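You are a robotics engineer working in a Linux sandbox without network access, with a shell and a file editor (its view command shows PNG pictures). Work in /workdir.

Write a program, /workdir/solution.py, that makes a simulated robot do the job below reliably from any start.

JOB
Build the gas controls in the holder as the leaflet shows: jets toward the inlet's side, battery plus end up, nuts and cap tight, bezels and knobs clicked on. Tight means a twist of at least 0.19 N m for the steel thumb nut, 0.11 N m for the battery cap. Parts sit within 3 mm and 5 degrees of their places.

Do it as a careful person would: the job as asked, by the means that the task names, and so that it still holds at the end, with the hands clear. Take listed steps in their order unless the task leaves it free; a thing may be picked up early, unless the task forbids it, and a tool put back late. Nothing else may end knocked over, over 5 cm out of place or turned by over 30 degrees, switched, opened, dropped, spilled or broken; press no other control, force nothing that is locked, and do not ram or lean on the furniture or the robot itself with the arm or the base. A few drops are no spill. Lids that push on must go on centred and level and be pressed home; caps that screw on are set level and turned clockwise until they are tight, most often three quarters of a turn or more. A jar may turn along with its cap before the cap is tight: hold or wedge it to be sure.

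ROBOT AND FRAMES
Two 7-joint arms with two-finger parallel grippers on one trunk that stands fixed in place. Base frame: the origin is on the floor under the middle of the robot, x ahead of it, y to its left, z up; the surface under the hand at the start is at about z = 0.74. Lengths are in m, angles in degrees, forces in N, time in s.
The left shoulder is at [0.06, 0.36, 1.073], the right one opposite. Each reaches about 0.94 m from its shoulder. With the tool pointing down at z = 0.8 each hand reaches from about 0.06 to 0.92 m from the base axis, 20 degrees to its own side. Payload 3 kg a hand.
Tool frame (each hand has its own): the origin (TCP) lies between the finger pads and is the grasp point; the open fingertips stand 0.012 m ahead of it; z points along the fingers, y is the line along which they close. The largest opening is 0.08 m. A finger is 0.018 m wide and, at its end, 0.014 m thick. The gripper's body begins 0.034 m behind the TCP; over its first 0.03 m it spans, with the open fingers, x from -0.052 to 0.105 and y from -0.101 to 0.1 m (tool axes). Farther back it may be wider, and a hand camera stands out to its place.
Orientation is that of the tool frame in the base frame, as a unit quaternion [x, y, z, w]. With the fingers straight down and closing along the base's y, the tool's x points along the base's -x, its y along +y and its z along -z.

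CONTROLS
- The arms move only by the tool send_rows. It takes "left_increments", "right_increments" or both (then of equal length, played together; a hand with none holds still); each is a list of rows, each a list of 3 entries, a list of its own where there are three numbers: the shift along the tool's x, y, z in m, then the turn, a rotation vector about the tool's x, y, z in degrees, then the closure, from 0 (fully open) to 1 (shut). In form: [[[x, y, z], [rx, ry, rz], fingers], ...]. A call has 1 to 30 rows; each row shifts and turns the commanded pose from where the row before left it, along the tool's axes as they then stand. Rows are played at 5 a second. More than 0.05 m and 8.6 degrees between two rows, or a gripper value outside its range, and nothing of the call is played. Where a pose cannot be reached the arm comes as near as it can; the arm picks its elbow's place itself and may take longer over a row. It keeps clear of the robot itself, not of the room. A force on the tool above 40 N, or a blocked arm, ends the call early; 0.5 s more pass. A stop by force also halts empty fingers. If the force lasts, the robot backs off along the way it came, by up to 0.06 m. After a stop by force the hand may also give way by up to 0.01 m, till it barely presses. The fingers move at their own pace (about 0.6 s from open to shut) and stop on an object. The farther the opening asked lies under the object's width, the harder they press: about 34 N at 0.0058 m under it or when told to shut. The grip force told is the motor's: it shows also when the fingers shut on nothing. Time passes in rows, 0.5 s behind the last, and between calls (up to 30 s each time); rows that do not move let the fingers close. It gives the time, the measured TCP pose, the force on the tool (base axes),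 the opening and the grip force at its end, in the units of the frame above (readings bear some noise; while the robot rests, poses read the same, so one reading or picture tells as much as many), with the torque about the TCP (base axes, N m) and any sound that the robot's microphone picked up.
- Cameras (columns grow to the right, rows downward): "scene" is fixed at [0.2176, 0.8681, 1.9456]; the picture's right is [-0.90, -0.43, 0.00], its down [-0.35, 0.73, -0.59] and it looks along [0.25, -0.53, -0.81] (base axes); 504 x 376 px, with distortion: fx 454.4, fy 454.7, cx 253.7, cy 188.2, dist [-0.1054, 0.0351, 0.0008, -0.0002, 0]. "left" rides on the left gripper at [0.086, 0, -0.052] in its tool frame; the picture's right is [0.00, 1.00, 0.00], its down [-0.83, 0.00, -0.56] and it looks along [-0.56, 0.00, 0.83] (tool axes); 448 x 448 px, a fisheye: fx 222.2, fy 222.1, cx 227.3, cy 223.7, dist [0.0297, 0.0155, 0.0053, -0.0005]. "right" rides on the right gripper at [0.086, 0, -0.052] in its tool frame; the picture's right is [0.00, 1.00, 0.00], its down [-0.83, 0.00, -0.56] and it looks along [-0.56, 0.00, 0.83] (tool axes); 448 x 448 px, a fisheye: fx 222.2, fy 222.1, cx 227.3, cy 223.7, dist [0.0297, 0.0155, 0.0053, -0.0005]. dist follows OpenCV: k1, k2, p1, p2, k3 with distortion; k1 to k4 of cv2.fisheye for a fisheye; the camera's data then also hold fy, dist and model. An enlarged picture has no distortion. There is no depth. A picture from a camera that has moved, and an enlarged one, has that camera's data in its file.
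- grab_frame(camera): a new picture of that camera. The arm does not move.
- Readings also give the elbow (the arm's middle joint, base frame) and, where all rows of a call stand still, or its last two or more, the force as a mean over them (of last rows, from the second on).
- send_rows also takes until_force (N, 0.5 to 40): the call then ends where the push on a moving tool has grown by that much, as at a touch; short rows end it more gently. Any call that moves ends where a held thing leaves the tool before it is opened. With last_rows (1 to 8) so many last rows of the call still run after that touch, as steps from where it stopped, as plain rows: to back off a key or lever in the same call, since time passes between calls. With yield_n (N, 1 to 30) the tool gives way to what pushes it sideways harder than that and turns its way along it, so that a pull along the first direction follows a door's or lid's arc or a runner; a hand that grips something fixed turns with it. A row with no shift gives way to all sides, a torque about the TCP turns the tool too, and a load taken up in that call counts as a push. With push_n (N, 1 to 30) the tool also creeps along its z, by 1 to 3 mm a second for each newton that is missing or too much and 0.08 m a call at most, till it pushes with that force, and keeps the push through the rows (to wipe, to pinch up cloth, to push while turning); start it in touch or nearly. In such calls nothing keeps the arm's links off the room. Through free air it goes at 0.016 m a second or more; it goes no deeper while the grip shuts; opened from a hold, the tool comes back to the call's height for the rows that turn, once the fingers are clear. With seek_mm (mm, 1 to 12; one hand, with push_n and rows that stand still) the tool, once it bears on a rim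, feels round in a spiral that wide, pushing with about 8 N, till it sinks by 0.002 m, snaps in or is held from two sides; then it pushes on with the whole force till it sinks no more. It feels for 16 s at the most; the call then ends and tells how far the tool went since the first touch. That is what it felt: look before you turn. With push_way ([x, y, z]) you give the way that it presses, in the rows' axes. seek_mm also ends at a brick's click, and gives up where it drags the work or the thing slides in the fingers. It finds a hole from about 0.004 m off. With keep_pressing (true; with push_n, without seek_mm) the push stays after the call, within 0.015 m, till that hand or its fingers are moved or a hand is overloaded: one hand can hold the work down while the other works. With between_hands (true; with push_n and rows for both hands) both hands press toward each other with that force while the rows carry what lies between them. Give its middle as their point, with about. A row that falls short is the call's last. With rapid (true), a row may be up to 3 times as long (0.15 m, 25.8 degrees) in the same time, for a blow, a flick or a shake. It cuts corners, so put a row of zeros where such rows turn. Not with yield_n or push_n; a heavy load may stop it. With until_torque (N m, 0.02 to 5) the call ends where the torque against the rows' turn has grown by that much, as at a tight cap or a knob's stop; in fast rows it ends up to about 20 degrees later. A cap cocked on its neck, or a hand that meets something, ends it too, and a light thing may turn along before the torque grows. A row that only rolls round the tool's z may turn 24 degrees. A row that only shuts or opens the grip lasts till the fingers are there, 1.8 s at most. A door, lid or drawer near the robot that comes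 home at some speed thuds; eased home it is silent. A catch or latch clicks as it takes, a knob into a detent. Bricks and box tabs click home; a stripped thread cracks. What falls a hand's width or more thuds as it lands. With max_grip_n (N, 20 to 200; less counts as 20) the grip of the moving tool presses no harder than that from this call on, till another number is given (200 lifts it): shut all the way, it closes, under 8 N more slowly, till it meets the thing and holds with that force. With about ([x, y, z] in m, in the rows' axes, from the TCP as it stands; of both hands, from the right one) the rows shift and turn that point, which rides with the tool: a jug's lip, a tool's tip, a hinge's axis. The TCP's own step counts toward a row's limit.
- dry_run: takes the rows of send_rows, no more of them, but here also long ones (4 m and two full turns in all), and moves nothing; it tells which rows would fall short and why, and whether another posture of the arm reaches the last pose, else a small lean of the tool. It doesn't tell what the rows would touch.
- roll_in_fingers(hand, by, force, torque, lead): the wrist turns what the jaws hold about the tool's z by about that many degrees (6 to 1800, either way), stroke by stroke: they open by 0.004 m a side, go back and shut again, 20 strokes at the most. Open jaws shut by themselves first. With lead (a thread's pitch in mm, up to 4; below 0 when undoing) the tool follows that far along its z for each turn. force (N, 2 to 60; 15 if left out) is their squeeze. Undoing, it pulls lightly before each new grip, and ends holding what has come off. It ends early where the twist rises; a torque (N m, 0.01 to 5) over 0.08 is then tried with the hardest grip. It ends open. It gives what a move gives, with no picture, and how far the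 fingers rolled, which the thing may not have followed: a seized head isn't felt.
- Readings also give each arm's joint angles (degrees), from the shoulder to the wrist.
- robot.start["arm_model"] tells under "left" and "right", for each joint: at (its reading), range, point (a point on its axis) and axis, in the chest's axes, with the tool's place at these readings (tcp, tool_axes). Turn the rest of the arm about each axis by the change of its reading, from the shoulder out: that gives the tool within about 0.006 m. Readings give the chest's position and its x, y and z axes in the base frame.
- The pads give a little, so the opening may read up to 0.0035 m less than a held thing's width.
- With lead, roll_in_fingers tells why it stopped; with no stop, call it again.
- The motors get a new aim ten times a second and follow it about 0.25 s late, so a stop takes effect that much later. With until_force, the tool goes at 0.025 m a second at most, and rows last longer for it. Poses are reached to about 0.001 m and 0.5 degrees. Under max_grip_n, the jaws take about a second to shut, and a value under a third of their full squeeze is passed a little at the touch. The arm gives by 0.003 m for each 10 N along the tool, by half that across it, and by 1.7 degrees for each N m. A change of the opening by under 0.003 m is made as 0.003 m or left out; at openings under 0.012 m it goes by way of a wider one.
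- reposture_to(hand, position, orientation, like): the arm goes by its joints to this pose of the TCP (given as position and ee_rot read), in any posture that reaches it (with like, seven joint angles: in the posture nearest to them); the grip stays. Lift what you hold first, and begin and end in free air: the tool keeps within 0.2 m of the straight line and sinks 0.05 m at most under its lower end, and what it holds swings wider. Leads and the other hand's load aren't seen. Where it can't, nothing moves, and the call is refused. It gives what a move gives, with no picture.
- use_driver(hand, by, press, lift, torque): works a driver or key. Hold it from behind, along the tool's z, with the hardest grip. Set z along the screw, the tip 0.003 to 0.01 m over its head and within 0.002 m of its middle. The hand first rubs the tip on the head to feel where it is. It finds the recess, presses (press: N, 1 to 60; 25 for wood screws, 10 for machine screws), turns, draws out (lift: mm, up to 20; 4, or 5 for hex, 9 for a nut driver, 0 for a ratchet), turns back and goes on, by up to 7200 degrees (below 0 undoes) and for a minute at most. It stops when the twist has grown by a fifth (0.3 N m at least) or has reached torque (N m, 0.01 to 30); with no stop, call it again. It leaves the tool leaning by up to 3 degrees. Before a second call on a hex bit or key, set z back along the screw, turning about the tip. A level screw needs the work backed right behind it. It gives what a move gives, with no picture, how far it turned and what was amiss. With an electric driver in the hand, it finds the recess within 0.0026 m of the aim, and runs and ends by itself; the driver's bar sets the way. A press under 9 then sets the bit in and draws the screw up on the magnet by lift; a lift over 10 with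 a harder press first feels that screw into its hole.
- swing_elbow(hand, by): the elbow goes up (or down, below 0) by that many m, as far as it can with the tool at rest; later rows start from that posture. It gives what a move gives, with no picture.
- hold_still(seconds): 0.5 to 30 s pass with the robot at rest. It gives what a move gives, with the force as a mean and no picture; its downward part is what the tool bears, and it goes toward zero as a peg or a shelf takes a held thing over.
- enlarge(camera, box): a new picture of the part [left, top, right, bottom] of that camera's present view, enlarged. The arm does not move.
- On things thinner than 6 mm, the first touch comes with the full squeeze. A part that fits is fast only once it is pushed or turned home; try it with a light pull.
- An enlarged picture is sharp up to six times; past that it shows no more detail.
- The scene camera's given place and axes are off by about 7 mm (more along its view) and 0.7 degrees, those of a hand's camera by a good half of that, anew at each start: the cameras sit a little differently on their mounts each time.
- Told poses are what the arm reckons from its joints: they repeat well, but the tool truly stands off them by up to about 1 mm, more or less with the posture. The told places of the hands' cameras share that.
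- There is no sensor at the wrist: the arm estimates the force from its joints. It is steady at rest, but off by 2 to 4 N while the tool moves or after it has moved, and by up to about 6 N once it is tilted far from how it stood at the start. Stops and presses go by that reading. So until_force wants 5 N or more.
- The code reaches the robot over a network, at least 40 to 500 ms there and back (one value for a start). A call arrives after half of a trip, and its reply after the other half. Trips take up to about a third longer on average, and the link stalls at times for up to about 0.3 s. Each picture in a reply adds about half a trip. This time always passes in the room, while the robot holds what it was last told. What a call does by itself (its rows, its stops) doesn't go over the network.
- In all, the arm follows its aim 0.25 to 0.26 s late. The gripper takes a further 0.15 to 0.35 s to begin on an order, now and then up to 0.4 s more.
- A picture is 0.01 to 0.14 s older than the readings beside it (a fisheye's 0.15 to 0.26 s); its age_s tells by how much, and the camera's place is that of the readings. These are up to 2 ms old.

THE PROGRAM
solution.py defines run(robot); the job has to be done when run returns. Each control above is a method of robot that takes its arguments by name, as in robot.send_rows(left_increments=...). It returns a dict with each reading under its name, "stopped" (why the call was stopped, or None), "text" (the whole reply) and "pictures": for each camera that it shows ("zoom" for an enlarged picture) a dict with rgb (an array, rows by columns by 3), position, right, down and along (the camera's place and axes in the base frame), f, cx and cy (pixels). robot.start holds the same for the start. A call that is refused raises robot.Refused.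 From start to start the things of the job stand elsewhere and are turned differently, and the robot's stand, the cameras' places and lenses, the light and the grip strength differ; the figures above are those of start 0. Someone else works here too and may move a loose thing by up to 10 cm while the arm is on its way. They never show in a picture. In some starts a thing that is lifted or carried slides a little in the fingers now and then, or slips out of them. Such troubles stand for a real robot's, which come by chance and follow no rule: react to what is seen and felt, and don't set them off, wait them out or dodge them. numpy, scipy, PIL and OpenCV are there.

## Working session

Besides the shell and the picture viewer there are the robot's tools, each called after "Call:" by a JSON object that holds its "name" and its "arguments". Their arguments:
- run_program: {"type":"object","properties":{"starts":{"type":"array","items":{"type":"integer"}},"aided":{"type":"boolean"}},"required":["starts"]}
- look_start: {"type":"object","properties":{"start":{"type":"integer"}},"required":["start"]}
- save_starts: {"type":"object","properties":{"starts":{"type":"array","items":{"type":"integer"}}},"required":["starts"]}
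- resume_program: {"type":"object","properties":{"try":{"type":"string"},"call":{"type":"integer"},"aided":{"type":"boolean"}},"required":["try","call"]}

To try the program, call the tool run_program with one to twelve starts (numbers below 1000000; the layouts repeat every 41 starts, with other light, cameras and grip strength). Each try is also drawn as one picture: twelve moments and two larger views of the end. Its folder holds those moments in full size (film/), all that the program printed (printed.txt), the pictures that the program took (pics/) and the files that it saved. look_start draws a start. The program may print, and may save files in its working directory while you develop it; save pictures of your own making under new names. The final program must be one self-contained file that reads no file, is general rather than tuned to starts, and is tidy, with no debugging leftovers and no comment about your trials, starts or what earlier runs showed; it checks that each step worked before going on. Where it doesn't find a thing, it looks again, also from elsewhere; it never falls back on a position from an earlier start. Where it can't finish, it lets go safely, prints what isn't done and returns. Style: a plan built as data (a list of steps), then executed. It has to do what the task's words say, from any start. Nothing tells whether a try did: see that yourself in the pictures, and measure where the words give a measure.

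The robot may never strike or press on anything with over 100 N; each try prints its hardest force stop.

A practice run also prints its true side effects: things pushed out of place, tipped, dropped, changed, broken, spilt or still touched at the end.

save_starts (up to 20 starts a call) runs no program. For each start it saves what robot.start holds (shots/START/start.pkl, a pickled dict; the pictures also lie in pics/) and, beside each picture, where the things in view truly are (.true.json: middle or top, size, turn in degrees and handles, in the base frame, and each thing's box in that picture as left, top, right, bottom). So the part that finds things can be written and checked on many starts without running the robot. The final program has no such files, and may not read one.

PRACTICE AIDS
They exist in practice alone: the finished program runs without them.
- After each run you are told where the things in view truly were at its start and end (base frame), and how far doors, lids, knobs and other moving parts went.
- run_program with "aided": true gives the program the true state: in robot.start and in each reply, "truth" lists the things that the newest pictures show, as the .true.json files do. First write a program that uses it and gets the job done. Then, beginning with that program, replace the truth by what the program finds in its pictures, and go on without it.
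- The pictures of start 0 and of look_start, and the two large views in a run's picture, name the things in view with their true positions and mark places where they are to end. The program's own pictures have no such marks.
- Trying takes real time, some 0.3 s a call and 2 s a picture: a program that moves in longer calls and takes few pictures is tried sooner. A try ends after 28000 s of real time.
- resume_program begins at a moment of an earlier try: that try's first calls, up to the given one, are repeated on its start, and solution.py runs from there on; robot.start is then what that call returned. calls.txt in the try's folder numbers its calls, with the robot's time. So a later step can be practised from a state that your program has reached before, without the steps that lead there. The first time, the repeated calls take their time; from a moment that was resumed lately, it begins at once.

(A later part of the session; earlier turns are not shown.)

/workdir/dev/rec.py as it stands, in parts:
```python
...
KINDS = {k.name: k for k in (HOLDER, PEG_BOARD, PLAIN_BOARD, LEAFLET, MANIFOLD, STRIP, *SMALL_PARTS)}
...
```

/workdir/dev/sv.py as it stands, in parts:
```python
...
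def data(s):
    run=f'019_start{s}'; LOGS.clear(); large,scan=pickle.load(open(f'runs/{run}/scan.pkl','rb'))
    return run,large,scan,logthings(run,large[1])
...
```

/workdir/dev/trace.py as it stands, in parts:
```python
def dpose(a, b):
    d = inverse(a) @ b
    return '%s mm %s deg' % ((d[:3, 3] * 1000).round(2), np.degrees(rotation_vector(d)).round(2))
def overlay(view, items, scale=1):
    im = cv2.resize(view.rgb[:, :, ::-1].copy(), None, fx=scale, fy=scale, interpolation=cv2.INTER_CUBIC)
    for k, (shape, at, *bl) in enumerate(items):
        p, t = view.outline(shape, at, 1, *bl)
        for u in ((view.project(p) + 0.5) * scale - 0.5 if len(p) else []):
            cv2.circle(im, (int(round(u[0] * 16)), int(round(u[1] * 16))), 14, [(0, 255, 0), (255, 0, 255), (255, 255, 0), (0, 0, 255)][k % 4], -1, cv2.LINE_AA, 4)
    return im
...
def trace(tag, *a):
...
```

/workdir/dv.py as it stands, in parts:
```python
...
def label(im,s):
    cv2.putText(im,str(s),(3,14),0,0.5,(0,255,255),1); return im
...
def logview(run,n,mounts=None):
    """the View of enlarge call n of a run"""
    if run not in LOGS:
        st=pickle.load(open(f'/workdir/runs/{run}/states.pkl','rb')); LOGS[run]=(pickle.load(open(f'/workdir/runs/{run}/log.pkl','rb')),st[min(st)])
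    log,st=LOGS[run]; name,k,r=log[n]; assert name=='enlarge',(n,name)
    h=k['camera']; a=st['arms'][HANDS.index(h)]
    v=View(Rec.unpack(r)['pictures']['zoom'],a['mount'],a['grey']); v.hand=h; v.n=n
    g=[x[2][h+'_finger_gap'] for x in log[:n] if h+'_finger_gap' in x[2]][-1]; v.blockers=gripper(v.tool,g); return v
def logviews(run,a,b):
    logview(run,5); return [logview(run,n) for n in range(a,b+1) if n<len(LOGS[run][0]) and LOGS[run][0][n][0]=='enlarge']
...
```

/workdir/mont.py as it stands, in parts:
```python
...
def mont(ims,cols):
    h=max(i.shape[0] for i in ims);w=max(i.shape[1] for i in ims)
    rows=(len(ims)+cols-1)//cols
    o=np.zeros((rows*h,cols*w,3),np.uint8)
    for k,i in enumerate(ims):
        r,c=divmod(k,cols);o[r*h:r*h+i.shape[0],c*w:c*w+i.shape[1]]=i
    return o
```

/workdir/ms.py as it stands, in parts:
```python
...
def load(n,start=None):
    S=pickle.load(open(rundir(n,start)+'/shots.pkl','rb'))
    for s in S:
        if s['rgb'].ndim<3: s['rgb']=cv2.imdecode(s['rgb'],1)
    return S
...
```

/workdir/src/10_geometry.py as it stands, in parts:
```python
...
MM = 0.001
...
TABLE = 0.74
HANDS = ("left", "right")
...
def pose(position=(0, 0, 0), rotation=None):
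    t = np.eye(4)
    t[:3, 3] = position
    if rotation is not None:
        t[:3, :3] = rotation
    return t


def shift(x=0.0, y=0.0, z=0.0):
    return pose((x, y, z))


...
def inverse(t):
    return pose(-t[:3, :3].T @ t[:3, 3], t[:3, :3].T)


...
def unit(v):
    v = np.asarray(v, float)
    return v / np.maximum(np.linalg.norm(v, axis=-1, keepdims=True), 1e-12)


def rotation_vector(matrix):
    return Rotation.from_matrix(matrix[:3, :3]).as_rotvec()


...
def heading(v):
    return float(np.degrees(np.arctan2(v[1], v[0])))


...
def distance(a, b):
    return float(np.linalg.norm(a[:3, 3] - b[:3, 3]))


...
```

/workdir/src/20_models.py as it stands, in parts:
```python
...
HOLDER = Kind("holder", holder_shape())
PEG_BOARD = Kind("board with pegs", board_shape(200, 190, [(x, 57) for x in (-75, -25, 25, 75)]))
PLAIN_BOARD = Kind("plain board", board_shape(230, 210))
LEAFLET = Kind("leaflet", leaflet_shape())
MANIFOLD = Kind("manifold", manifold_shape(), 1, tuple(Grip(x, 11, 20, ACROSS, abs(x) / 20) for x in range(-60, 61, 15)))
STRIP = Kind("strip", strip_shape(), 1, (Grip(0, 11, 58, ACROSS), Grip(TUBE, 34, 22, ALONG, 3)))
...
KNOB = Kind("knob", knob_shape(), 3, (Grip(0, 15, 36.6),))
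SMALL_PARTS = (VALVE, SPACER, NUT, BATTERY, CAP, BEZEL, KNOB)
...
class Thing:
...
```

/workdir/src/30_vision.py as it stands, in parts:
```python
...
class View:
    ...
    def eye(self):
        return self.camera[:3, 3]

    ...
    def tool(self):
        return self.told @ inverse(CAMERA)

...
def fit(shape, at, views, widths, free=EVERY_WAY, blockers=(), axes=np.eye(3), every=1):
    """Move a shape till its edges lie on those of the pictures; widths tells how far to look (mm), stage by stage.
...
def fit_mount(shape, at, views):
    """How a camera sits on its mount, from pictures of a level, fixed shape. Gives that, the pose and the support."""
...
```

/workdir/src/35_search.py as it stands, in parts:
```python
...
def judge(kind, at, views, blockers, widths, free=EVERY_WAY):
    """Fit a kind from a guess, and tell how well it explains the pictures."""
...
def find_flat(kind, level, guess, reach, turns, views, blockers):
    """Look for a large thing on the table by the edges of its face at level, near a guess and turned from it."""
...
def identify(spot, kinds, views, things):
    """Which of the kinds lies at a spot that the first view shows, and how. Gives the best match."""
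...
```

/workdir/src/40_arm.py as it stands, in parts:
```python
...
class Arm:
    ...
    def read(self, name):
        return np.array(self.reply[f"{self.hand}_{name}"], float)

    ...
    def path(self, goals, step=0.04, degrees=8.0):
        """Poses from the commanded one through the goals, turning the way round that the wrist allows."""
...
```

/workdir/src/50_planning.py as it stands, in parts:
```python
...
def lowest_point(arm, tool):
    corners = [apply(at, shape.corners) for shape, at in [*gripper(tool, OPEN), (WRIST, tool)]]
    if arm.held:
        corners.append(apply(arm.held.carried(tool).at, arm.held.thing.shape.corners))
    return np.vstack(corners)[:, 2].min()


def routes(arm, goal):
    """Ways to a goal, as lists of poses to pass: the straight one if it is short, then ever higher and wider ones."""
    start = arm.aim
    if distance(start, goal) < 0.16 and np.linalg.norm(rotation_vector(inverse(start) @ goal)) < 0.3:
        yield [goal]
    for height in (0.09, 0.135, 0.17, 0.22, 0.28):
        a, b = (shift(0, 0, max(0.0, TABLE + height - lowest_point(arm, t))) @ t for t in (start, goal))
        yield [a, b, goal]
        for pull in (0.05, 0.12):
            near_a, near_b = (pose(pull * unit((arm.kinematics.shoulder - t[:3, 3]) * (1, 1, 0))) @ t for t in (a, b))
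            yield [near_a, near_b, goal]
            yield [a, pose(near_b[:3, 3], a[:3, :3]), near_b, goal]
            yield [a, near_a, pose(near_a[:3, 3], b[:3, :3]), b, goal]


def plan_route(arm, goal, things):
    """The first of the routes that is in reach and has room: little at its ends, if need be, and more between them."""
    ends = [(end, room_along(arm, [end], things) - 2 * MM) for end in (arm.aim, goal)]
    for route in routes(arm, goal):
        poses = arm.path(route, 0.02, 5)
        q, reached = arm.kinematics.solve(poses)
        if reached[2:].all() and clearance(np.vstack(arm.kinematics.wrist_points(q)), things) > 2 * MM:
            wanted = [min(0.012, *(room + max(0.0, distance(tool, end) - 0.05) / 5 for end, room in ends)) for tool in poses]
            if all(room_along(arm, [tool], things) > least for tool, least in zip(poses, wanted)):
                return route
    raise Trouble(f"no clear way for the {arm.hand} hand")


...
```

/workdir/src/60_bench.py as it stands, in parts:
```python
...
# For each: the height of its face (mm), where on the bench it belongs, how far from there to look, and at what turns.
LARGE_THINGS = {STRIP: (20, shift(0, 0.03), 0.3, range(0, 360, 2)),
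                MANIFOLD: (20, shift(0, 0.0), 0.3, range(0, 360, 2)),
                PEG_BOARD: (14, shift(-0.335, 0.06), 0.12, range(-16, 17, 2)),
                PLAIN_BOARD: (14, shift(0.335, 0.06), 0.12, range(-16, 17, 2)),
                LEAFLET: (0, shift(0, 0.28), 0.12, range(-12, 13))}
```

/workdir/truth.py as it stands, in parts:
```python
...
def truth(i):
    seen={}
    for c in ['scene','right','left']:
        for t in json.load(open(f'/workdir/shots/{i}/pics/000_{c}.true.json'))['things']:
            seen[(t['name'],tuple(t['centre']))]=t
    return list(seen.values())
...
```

View /workdir/v/a.png

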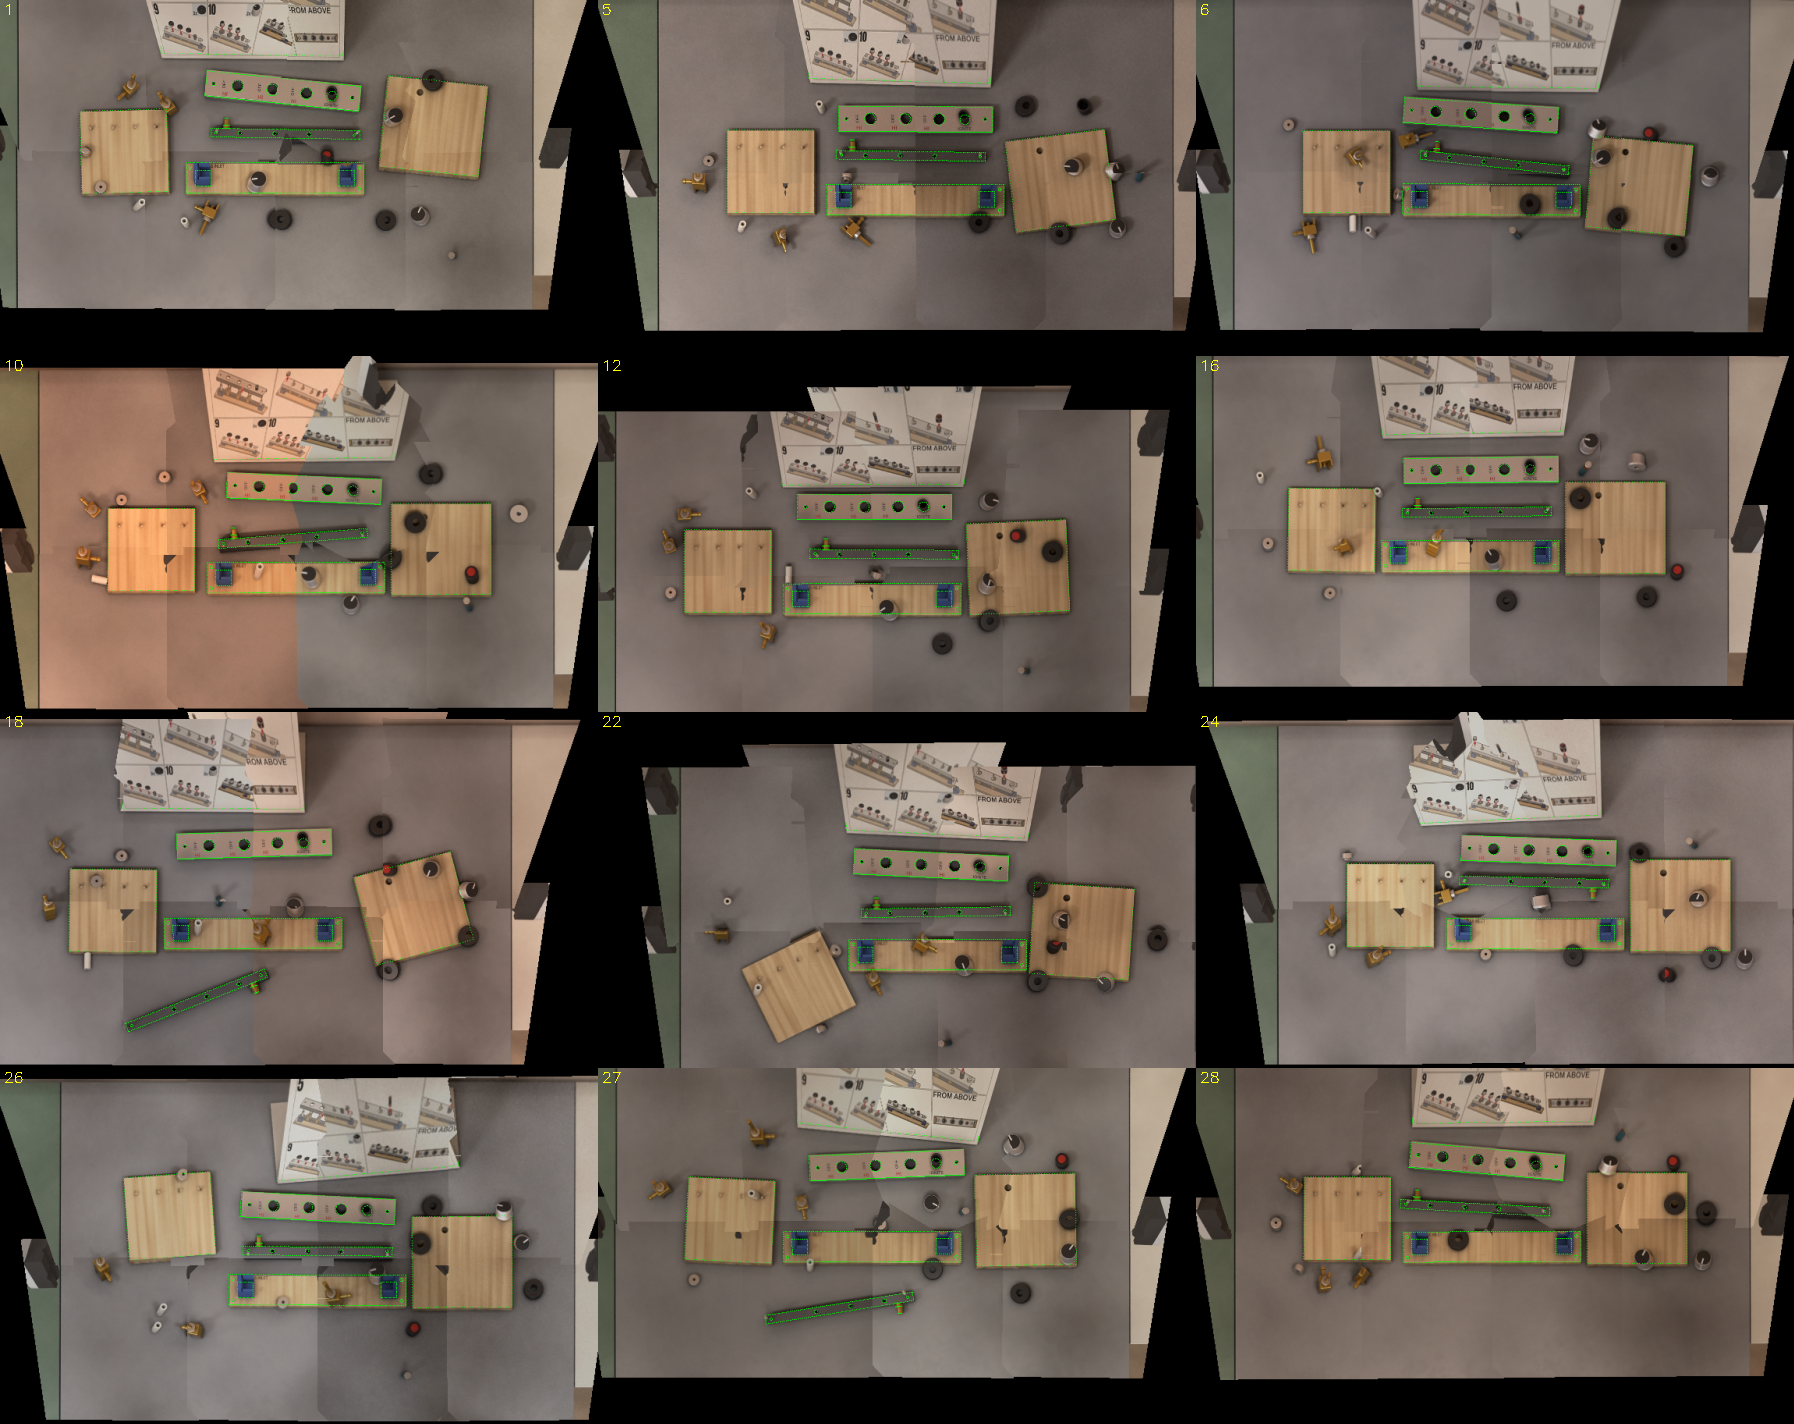

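```bash
cd /workdir && python3 - <<'E'
s=open('src/60_bench.py').read()
a=s.index('LARGE_THINGS = {')
s=s[:a]+'''LARGE_THINGS = {STRIP: (20, shift(0, 0.03), 0.33, range(0, 360, 2)),
                MANIFOLD: (20, shift(0, 0.0), 0.33, range(0, 360, 2)),
                PEG_BOARD: (14, shift(-0.335, 0.02), 0.25, range(-46, 47, 2)),
                PLAIN_BOARD: (14, shift(0.335, 0.02), 0.25, range(-46, 47, 2)),
                LEAFLET: (0, shift(0, 0.28), 0.22, range(-20, 21))}
'''
open('src/60_bench.py','w').write(s)
s=open('src/50_planning.py').read()
a=s.index('def routes'); b=s.index('def plan_route')
s=s[:a]+'''def eased(arm, tool, share):
    """A pose moved by a share of the way to where the arm is neither stretched nor folded."""
    out = (tool[:3, 3] - arm.kinematics.shoulder) * (1, 1, 0)
    by = unit(out) * np.clip(np.linalg.norm(out), 0.45, 0.62) - out
    by[0] = max(by[0], 0.45 - tool[0, 3])
    return pose(share * by) @ tool


def routes(arm, goal):
    """Ways to a goal, as lists of poses to pass: the straight one if it is short, then ever higher and wider ones."""
    start = arm.aim
    if distance(start, goal) < 0.16 and np.linalg.norm(rotation_vector(inverse(start) @ goal)) < 0.3:
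        yield [goal]
    for height in (0.09, 0.135, 0.17, 0.22, 0.28):
        a, b = (shift(0, 0, max(0.0, TABLE + height - lowest_point(arm, t))) @ t for t in (start, goal))
        yield [a, b, goal]
        for share in (0.3, 1.0):
            easy_a, easy_b = eased(arm, a, share), eased(arm, b, share)
            yield [easy_a, easy_b, goal]
            yield [a, pose(easy_b[:3, 3], a[:3, :3]), easy_b, goal]
            yield [a, easy_a, pose(easy_a[:3, 3], b[:3, :3]), b, goal]
            yield [a, easy_a, easy_b, b, goal]


'''+s[b:]
open('src/50_planning.py','w').write(s)
E
cat > dev/idt.py <<'E'
from dev.sv import *
import time
part=int(sys.argv[1])
for s in STARTS[part::2]:
    run,large,scan,T=data(s); views=logviews(run,large[0]+1,large[1]); T=T[:1]; t0=time.time(); msg=''
    for kind,(level,near,reach,turns) in LARGE_THINGS.items():
        m=find_flat(kind,level*MM,T[0].at@near,reach,turns,views,T); H=inverse(T[0].at)@m.thing.at
        msg+=f'{kind.name[:5]} {(H[:2,3]*1000).round()} {heading(H[:3,0]):.0f} s{m.support:.2f} l{m.likeness:.2f}| '
        if m.good: m.thing.loose=bool(kind.grips); T.append(m.thing)
    print(s,'%.0fs'%(time.time()-t0),msg,flush=True); res=[]
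    for centre,nw,spots in scan:
        for spot,ns in spots:
            if len(ns)<3: continue
            vs=[logview(run,n) for n in ns]; t0=time.time(); m=identify(spot,SMALL_PARTS,vs[:2],T)
            if m:
                m3=judge(m.thing.kind,m.thing.at,vs,T,(1,0.6,0.35)); per=[judge(m3.thing.kind,m3.thing.at,[v],T,(0.35,),()) for v in vs] if m.thing.kind is not KNOB or 1 else []
                res.append((spot,ns,m.thing.kind.name,m.thing.at,m.support,m.likeness,m.length,m3.thing.at,m3.support,m3.likeness,[(p.support,p.likeness,p.length) for p in per],time.time()-t0))
            else: res.append((spot,ns,None))
    pickle.dump(([(t.kind.name,t.at,t.loose) for t in T],res),open(f'/tmp/id{s}.pkl','wb'))
E
(timeout 570 ./py dev/idt.py 0 > /tmp/a.txt 2>&1 &); timeout 570 ./py dev/idt.py 1 > /tmp/b.txt 2>&1; sleep 5; cat /tmp/a.txt /tmp/b.txt; ls /tmp/id*
```

```text
1 9s strip [ 18. 201.] -6 s0.62 l0.96| manif [ 24. 102.] -1 s0.50 l0.91| board [-348.   62.] 2 s0.82 l0.98| plain [366. 121.] -6 s0.79 l0.99| leafl [-53. 285.] -1 s0.71 l1.00| 
6 6s strip [-26. 194.] -3 s0.60 l0.94| manif [ 6. 85.] -6 s0.57 l0.94| board [-336.   62.] 0 s0.85 l0.94| plain [340.  34.] -5 s0.60 l0.98| leafl [ 36. 259.] -0 s0.80 l1.00| 
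12 10s strip [  5. 212.] -0 s0.61 l0.94| manif [ 29. 103.] -0 s0.62 l1.00| board [-333.   64.] -0 s0.87 l0.99| plain [336.  73.] 2 s0.83 l0.95| leafl [  2. 264.] 0 s0.87 l1.00| 
18 10s strip [  3. 205.] 1 s0.67 l0.99| manif [-131. -155.] -159 s0.42 l0.92| board [-323.   53.] -1 s0.84 l1.00| plain [371.  57.] 15 s0.71 l1.00| leafl [-92. 288.] -0 s0.83 l1.00| 
24 9s strip [  8. 191.] -2 s0.73 l0.91| manif [ -2. 119.] 179 s0.63 l0.97| board [-334.   66.] -0 s0.84 l0.99| plain [335.  65.] 0 s0.86 l0.94| leafl [-57. 264.] 3 s0.89 l0.97| 
27 8s strip [ 34. 188.] 2 s0.65 l0.95| manif [ -75. -141.] -171 s0.47 l0.98| board [-328.   62.] -3 s0.85 l1.00| plain [355.  62.] 1 s0.81 l1.00| leafl [ 36. 265.] -6 s0.85 l0.97| 
5 9s strip [  1. 186.] -0 s0.67 l0.92| manif [-10. 101.] -1 s0.50 l1.00| board [-334.   66.] 0 s0.88 l0.99| plain [335.  44.] 7 s0.60 l0.98| leafl [-36. 274.] -2 s0.74 l0.97| 
10 9s strip [ 19. 205.] -3 s0.65 l0.94| manif [-6. 90.] 4 s0.59 l0.95| board [-334.   66.] -0 s0.87 l1.00| plain [336.  65.] -0 s0.83 l0.96| leafl [ 21. 275.] 0 s0.87 l0.88| 
16 10s strip [ 24. 196.] 1 s0.68 l0.95| manif [ 15. 100.] 1 s0.57 l0.93| board [-320.   60.] -1 s0.85 l0.91| plain [335.  65.] 0 s0.88 l0.98| leafl [  6. 283.] 1 s0.89 l1.00| 
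22 7s strip [-15. 207.] -3 s0.68 l0.94| manif [-5. 98.] 1 s0.59 l0.92| board [-321.  -73.] 26 s0.79 l0.99| plain [332.  55.] -4 s0.81 l0.88| leafl [ -1. 279.] -3 s0.88 l1.00| 
26 7s strip [  1. 189.] -3 s0.71 l0.96| manif [ 1. 89.] -0 s0.50 l0.89| board [-341.  170.] 4 s0.79 l1.00| plain [334.  66.] 0 s0.64 l1.00| leafl [117. 269.] 5 s0.72 l1.00| 
28 8s strip [-10. 197.] -5 s0.68 l0.98| manif [-38.  90.] -3 s0.56 l0.96| board [-334.   68.] -0 s0.85 l0.96| plain [336.  64.] -0 s0.74 l0.97| leafl [ 28. 288.] 0 s0.82 l0.96| 
/tmp/id1.pkl
/tmp/id10.pkl
/tmp/id12.pkl
/tmp/id16.pkl
/tmp/id18.pkl
/tmp/id22.pkl
/tmp/id24.pkl
/tmp/id26.pkl
/tmp/id28.pkl
/tmp/id5.pkl
/tmp/id6.pkl
```

```bash
cd /workdir && cat > dev/ide.py <<'E'
from dev.sv import *
NM={'gas valve':'valve','white spacer':'spacer','teal battery':'battery','black bezel':'bezel','small silver knob':'knob','steel thumb nut':'nut'}
for s in STARTS:
    if not os.path.exists(f'/tmp/id{s}.pkl') or s in(12,22): continue
    T,res=pickle.load(open(f'/tmp/id{s}.pkl','rb')); tr=[t for t in truth(s) if t['name'] in NM]; found={}; caps=[]; bad=[]
    for r in res:
        if r[2] is None: continue
        spot,ns,k,at,su,li,le,at3,su3,li3,per,tm=r; th=Thing(KINDS[k],at3)
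        d=[np.linalg.norm(th.middle-t['centre'])+(NM[t['name']]!=k)+abs((th.tilt if k!='spacer' else min(th.tilt,180-th.tilt))-(t['tilt'] if k!='spacer' else min(t['tilt'],180-t['tilt'])))/2500 for t in tr]; i=int(np.argmin(d))
        desc=f'{k} n{ns[0]} t{th.tilt:.0f} s{su:.2f} l{li:.2f} s3 {su3:.2f} l3 {li3:.2f} per {[round(p[0],2) for p in per]} len {le:.0f}'
        if d[i]<0.009: found.setdefault(i,[]).append((su3,li3,min(p[0] for p in per),d[i],desc))
        elif k=='cap' and su3>0.4: caps.append(desc)
        elif su3>0.3 and li3>0.5:
            near=min(tr,key=lambda t:np.linalg.norm(th.middle-t['centre'])); bad.append(desc+f" near {NM[near['name']]} t{near['tilt']} {np.linalg.norm(th.middle-near['centre'])*1000:.0f}mm")
    print('##',s,len(res),'spots; caps',[c[4:22] for c in caps],'maxerr %.1f'%max(max(v)[3]*1000 for v in found.values()))
    for i,t in enumerate(tr):
        if i not in found: print('  MISS',t['name'],t['centre'],t['tilt'],'spot %.0f mm'%(1000*min(np.linalg.norm(r[0][:2]-t['centre'][:2]) for r in res)))
        elif max(found[i])[0]<0.42 or max(found[i])[1]<0.7: print('  weak',max(found[i])[4])
    for b in bad: print('  FALSE',b)
E
./py dev/ide.py
```

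```text
## 1 23 spots; caps ['n134 t29 s0.65 l1.'] maxerr 2.5
  FALSE spacer n148 t85 s0.56 l1.00 s3 0.54 l3 1.00 per [0.51, 0.49, 0.54] len 126 near bezel t0 83mm
## 5 28 spots; caps ['n154 t179 s0.59 l1'] maxerr 2.5
  weak bezel n127 t18 s0.49 l1.00 s3 0.37 l3 0.99 per [0.27, 0.45, 0.39] len 806
  FALSE nut n138 t179 s0.59 l0.90 s3 0.58 l3 0.71 per [0.55, 0.61, 0.56] len 150 near knob t0 92mm
  FALSE nut n139 t179 s0.59 l0.91 s3 0.56 l3 0.73 per [0.53, 0.6, 0.56] len 152 near knob t0 92mm
## 6 25 spots; caps ['n156 t2 s0.47 l0.9'] maxerr 3.5
  weak battery n126 t0 s0.53 l0.72 s3 0.37 l3 0.69 per [0.5, 0.59, 0.05] len 416
  weak bezel n174 t1 s0.54 l0.88 s3 0.41 l3 0.85 per [0.53, 0.55, 0.15] len 765
  weak knob n139 t1 s0.48 l0.94 s3 0.39 l3 0.94 per [0.51, 0.39, 0.27] len 1083
  weak bezel n124 t5 s0.39 l0.89 s3 0.30 l3 0.84 per [0.47, 0.29, 0.12] len 815
  weak bezel n175 t2 s0.45 l1.00 s3 0.35 l3 0.99 per [0.51, 0.39, 0.15] len 812
  weak knob n140 t26 s0.43 l0.94 s3 0.35 l3 0.91 per [0.58, 0.31, 0.18] len 989
  FALSE valve n82 t0 s0.47 l0.89 s3 0.47 l3 0.87 per [0.48, 0.45, 0.47] len 1029 near valve t0 25mm
  FALSE cap n97 t98 s0.31 l1.00 s3 0.34 l3 1.00 per [0.33, 0.24, 0.38] len 259 near valve t90 91mm
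  FALSE spacer n142 t97 s0.39 l1.00 s3 0.37 l3 1.00 per [0.2, 0.68, 0.23] len 68 near knob t0 74mm
  FALSE nut n157 t138 s0.75 l0.67 s3 0.32 l3 1.00 per [0.44, 0.26, 0.25] len 49 near knob t0 60mm
## 10 21 spots; caps ['n159 t0 s0.71 l1.0'] maxerr 2.1
  MISS gas valve [0.628, 0.515, 0.779] 0 spot 115 mm
  MISS white spacer [0.588, 0.491, 0.747] 90 spot 155 mm
  MISS black bezel [0.628, -0.181, 0.761] 17 spot 84 mm
## 16 23 spots; caps ['n165 t1 s0.65 l0.9'] maxerr 1.4
## 18 26 spots; caps ['n134 t0 s0.70 l0.9', 'n151 t1 s0.68 l0.9', 'n154 t1 s0.69 l0.9'] maxerr 2.5
## 24 23 spots; caps ['n103 t0 s0.68 l0.9', 'n160 t1 s0.67 l0.9'] maxerr 1.8
  MISS white spacer [0.725, 0.136, 0.758] 0 spot 40 mm
  MISS white spacer [0.548, 0.406, 0.758] 0 spot 64 mm
  FALSE nut n123 t178 s0.59 l0.91 s3 0.56 l3 0.94 per [0.6, 0.53, 0.55] len 152 near bezel t20 72mm
  FALSE nut n139 t177 s0.58 l0.67 s3 0.56 l3 0.73 per [0.51, 0.61, 0.55] len 146 near bezel t20 71mm
  FALSE nut n141 t177 s0.58 l0.87 s3 0.57 l3 0.82 per [0.55, 0.6, 0.56] len 146 near bezel t20 71mm
## 26 24 spots; caps ['n109 t2 s0.45 l0.9'] maxerr 5.4
  MISS gas valve [0.625, 0.479, 0.779] 0 spot 163 mm
  weak valve n108 t2 s0.44 l0.96 s3 0.35 l3 0.95 per [0.46, 0.35, 0.24] len 1240
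  MISS white spacer [0.541, 0.35, 0.758] 0 spot 25 mm
  weak battery n111 t2 s0.56 l0.72 s3 0.37 l3 0.75 per [0.32, 0.53, 0.24] len 320
  weak bezel n128 t1 s0.44 l0.99 s3 0.36 l3 0.99 per [0.41, 0.43, 0.25] len 816
  weak knob n110 t1 s0.46 l0.91 s3 0.38 l3 0.92 per [0.4, 0.54, 0.19] len 956
  weak bezel n146 t4 s0.36 l0.98 s3 0.35 l3 0.98 per [0.42, 0.23, 0.37] len 778
  weak knob n143 t34 s0.50 l0.96 s3 0.38 l3 0.94 per [0.55, 0.39, 0.23] len 963
  weak bezel n168 t5 s0.34 l0.99 s3 0.32 l3 0.99 per [0.49, 0.19, 0.26] len 805
  FALSE spacer n76 t91 s0.61 l0.83 s3 0.38 l3 0.91 per [0.43, 0.58, 0.14] len 91 near nut t0 114mm
  FALSE nut n147 t175 s0.40 l0.77 s3 0.32 l3 0.77 per [0.35, 0.36, 0.25] len 148 near bezel t0 61mm
## 27 21 spots; caps ['n131 t0 s0.68 l0.9'] maxerr 2.6
  FALSE spacer n72 t93 s0.36 l1.00 s3 0.45 l3 1.00 per [0.52, 0.35, 0.55] len 165 near valve t0 95mm
  FALSE nut n117 t177 s0.56 l0.93 s3 0.51 l3 0.96 per [0.57, 0.6, 0.36] len 115 near knob t0 103mm
  FALSE nut n133 t177 s0.50 l0.84 s3 0.47 l3 0.82 per [0.56, 0.34, 0.51] len 147 near knob t0 103mm
## 28 22 spots; caps ['n133 t1 s0.59 l0.9'] maxerr 2.1
  FALSE nut n138 t177 s0.57 l0.77 s3 0.49 l3 0.71 per [0.59, 0.54, 0.34] len 147 near knob t29 57mm
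```

```bash
cd /workdir && cat > /tmp/t.py <<'E'
from dev.sv import *
exec(open('dev/trace.py').read())
for s in (26,6,5,16):
    run,large,scan,T=data(s); st=pickle.load(open(f'runs/{run}/states.pkl','rb'))[large[1]]
    for h,a in zip(HANDS,st['arms']):
        vs=[v for v in logviews(run,4,large[0]) if v.hand==h]
        print(s,h,len(vs),dpose(np.eye(4),a['mount']),[round(fit(HOLDER.shape,T[0].at,[v],(0.25,),())[1],2) for v in vs])
        m,at,su=fit_mount(HOLDER.shape,T[0].at,vs); print('    again',dpose(np.eye(4),m),dpose(T[0].at,at),'%.2f'%su)
    if s==26:
        ims=[label(overlay(v,[(HOLDER.shape,at)],1),v.n) for v in vs]; cv2.imwrite('v/a.png',mont(ims,4))
E
./py /tmp/t.py
```

```text
26 left 8 [ 0.61  4.56 -3.81] mm [-0.21 -0.47  0.04] deg [0.41, 0.44, 0.18, 0.24, 0.42, 0.3, 0.35, 0.48]
    again [ 0.61  4.56 -3.81] mm [-0.21 -0.47  0.04] deg [ 1.68 -0.3   0.52] mm [ 0.    0.   -0.12] deg 0.54
26 right 8 [4.89 2.32 5.82] mm [ 0.12 -0.04 -0.23] deg [0.6, 0.53, 0.51, 0.41, 0.34, 0.41, 0.47, 0.63]
    again [4.89 2.32 5.82] mm [ 0.12 -0.04 -0.23] deg [ 0. -0. -0.] mm [0. 0. 0.] deg 0.47
6 left 8 [-1.37 -0.04 -4.99] mm [-0.56 -0.21 -0.5 ] deg [0.19, 0.21, 0.21, 0.12, 0.09, 0.1, 0.07, 0.07]
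    again [-1.37 -0.04 -5.  ] mm [-0.56 -0.21 -0.5 ] deg [ 0.38 -1.09  0.39] mm [0.   0.   0.27] deg 0.50
6 right 8 [0.69 4.6  2.65] mm [ 0.07 -0.59 -0.1 ] deg [0.49, 0.49, 0.54, 0.42, 0.51, 0.46, 0.36, 0.52]
    again [0.69 4.6  2.65] mm [ 0.07 -0.59 -0.1 ] deg [-0. -0.  0.] mm [ 0.  0. -0.] deg 0.46
5 left 8 [-0.32  1.3  -6.12] mm [0.02 0.21 0.06] deg [0.1, 0.15, 0.1, 0.1, 0.17, 0.21, 0.21, 0.04]
    again [-0.32  1.3  -6.12] mm [0.02 0.21 0.06] deg [1.09 0.57 0.14] mm [ 0.    0.   -0.01] deg 0.55
5 right 8 [-0.53  0.4   2.92] mm [-0.31  0.01  0.22] deg [0.63, 0.63, 0.49, 0.43, 0.49, 0.44, 0.44, 0.59]
    again [-0.53  0.4   2.92] mm [-0.31  0.01  0.22] deg [ 0. -0.  0.] mm [0. 0. 0.] deg 0.50
16 left 8 [-2.22 -3.02  6.61] mm [0.29 0.04 0.29] deg [0.34, 0.35, 0.38, 0.28, 0.28, 0.25, 0.23, 0.35]
    again [-2.22 -3.02  6.61] mm [0.29 0.04 0.29] deg [-0.01 -0.67 -0.18] mm [0.   0.   0.08] deg 0.62
16 right 8 [ 1.53  3.59 -4.44] mm [0.08 0.01 0.16] deg [0.7, 0.71, 0.56, 0.52, 0.58, 0.45, 0.5, 0.74]
    again [ 1.53  3.59 -4.44] mm [0.08 0.01 0.16] deg [ 0. -0.  0.] mm [0. 0. 0.] deg 0.57
```

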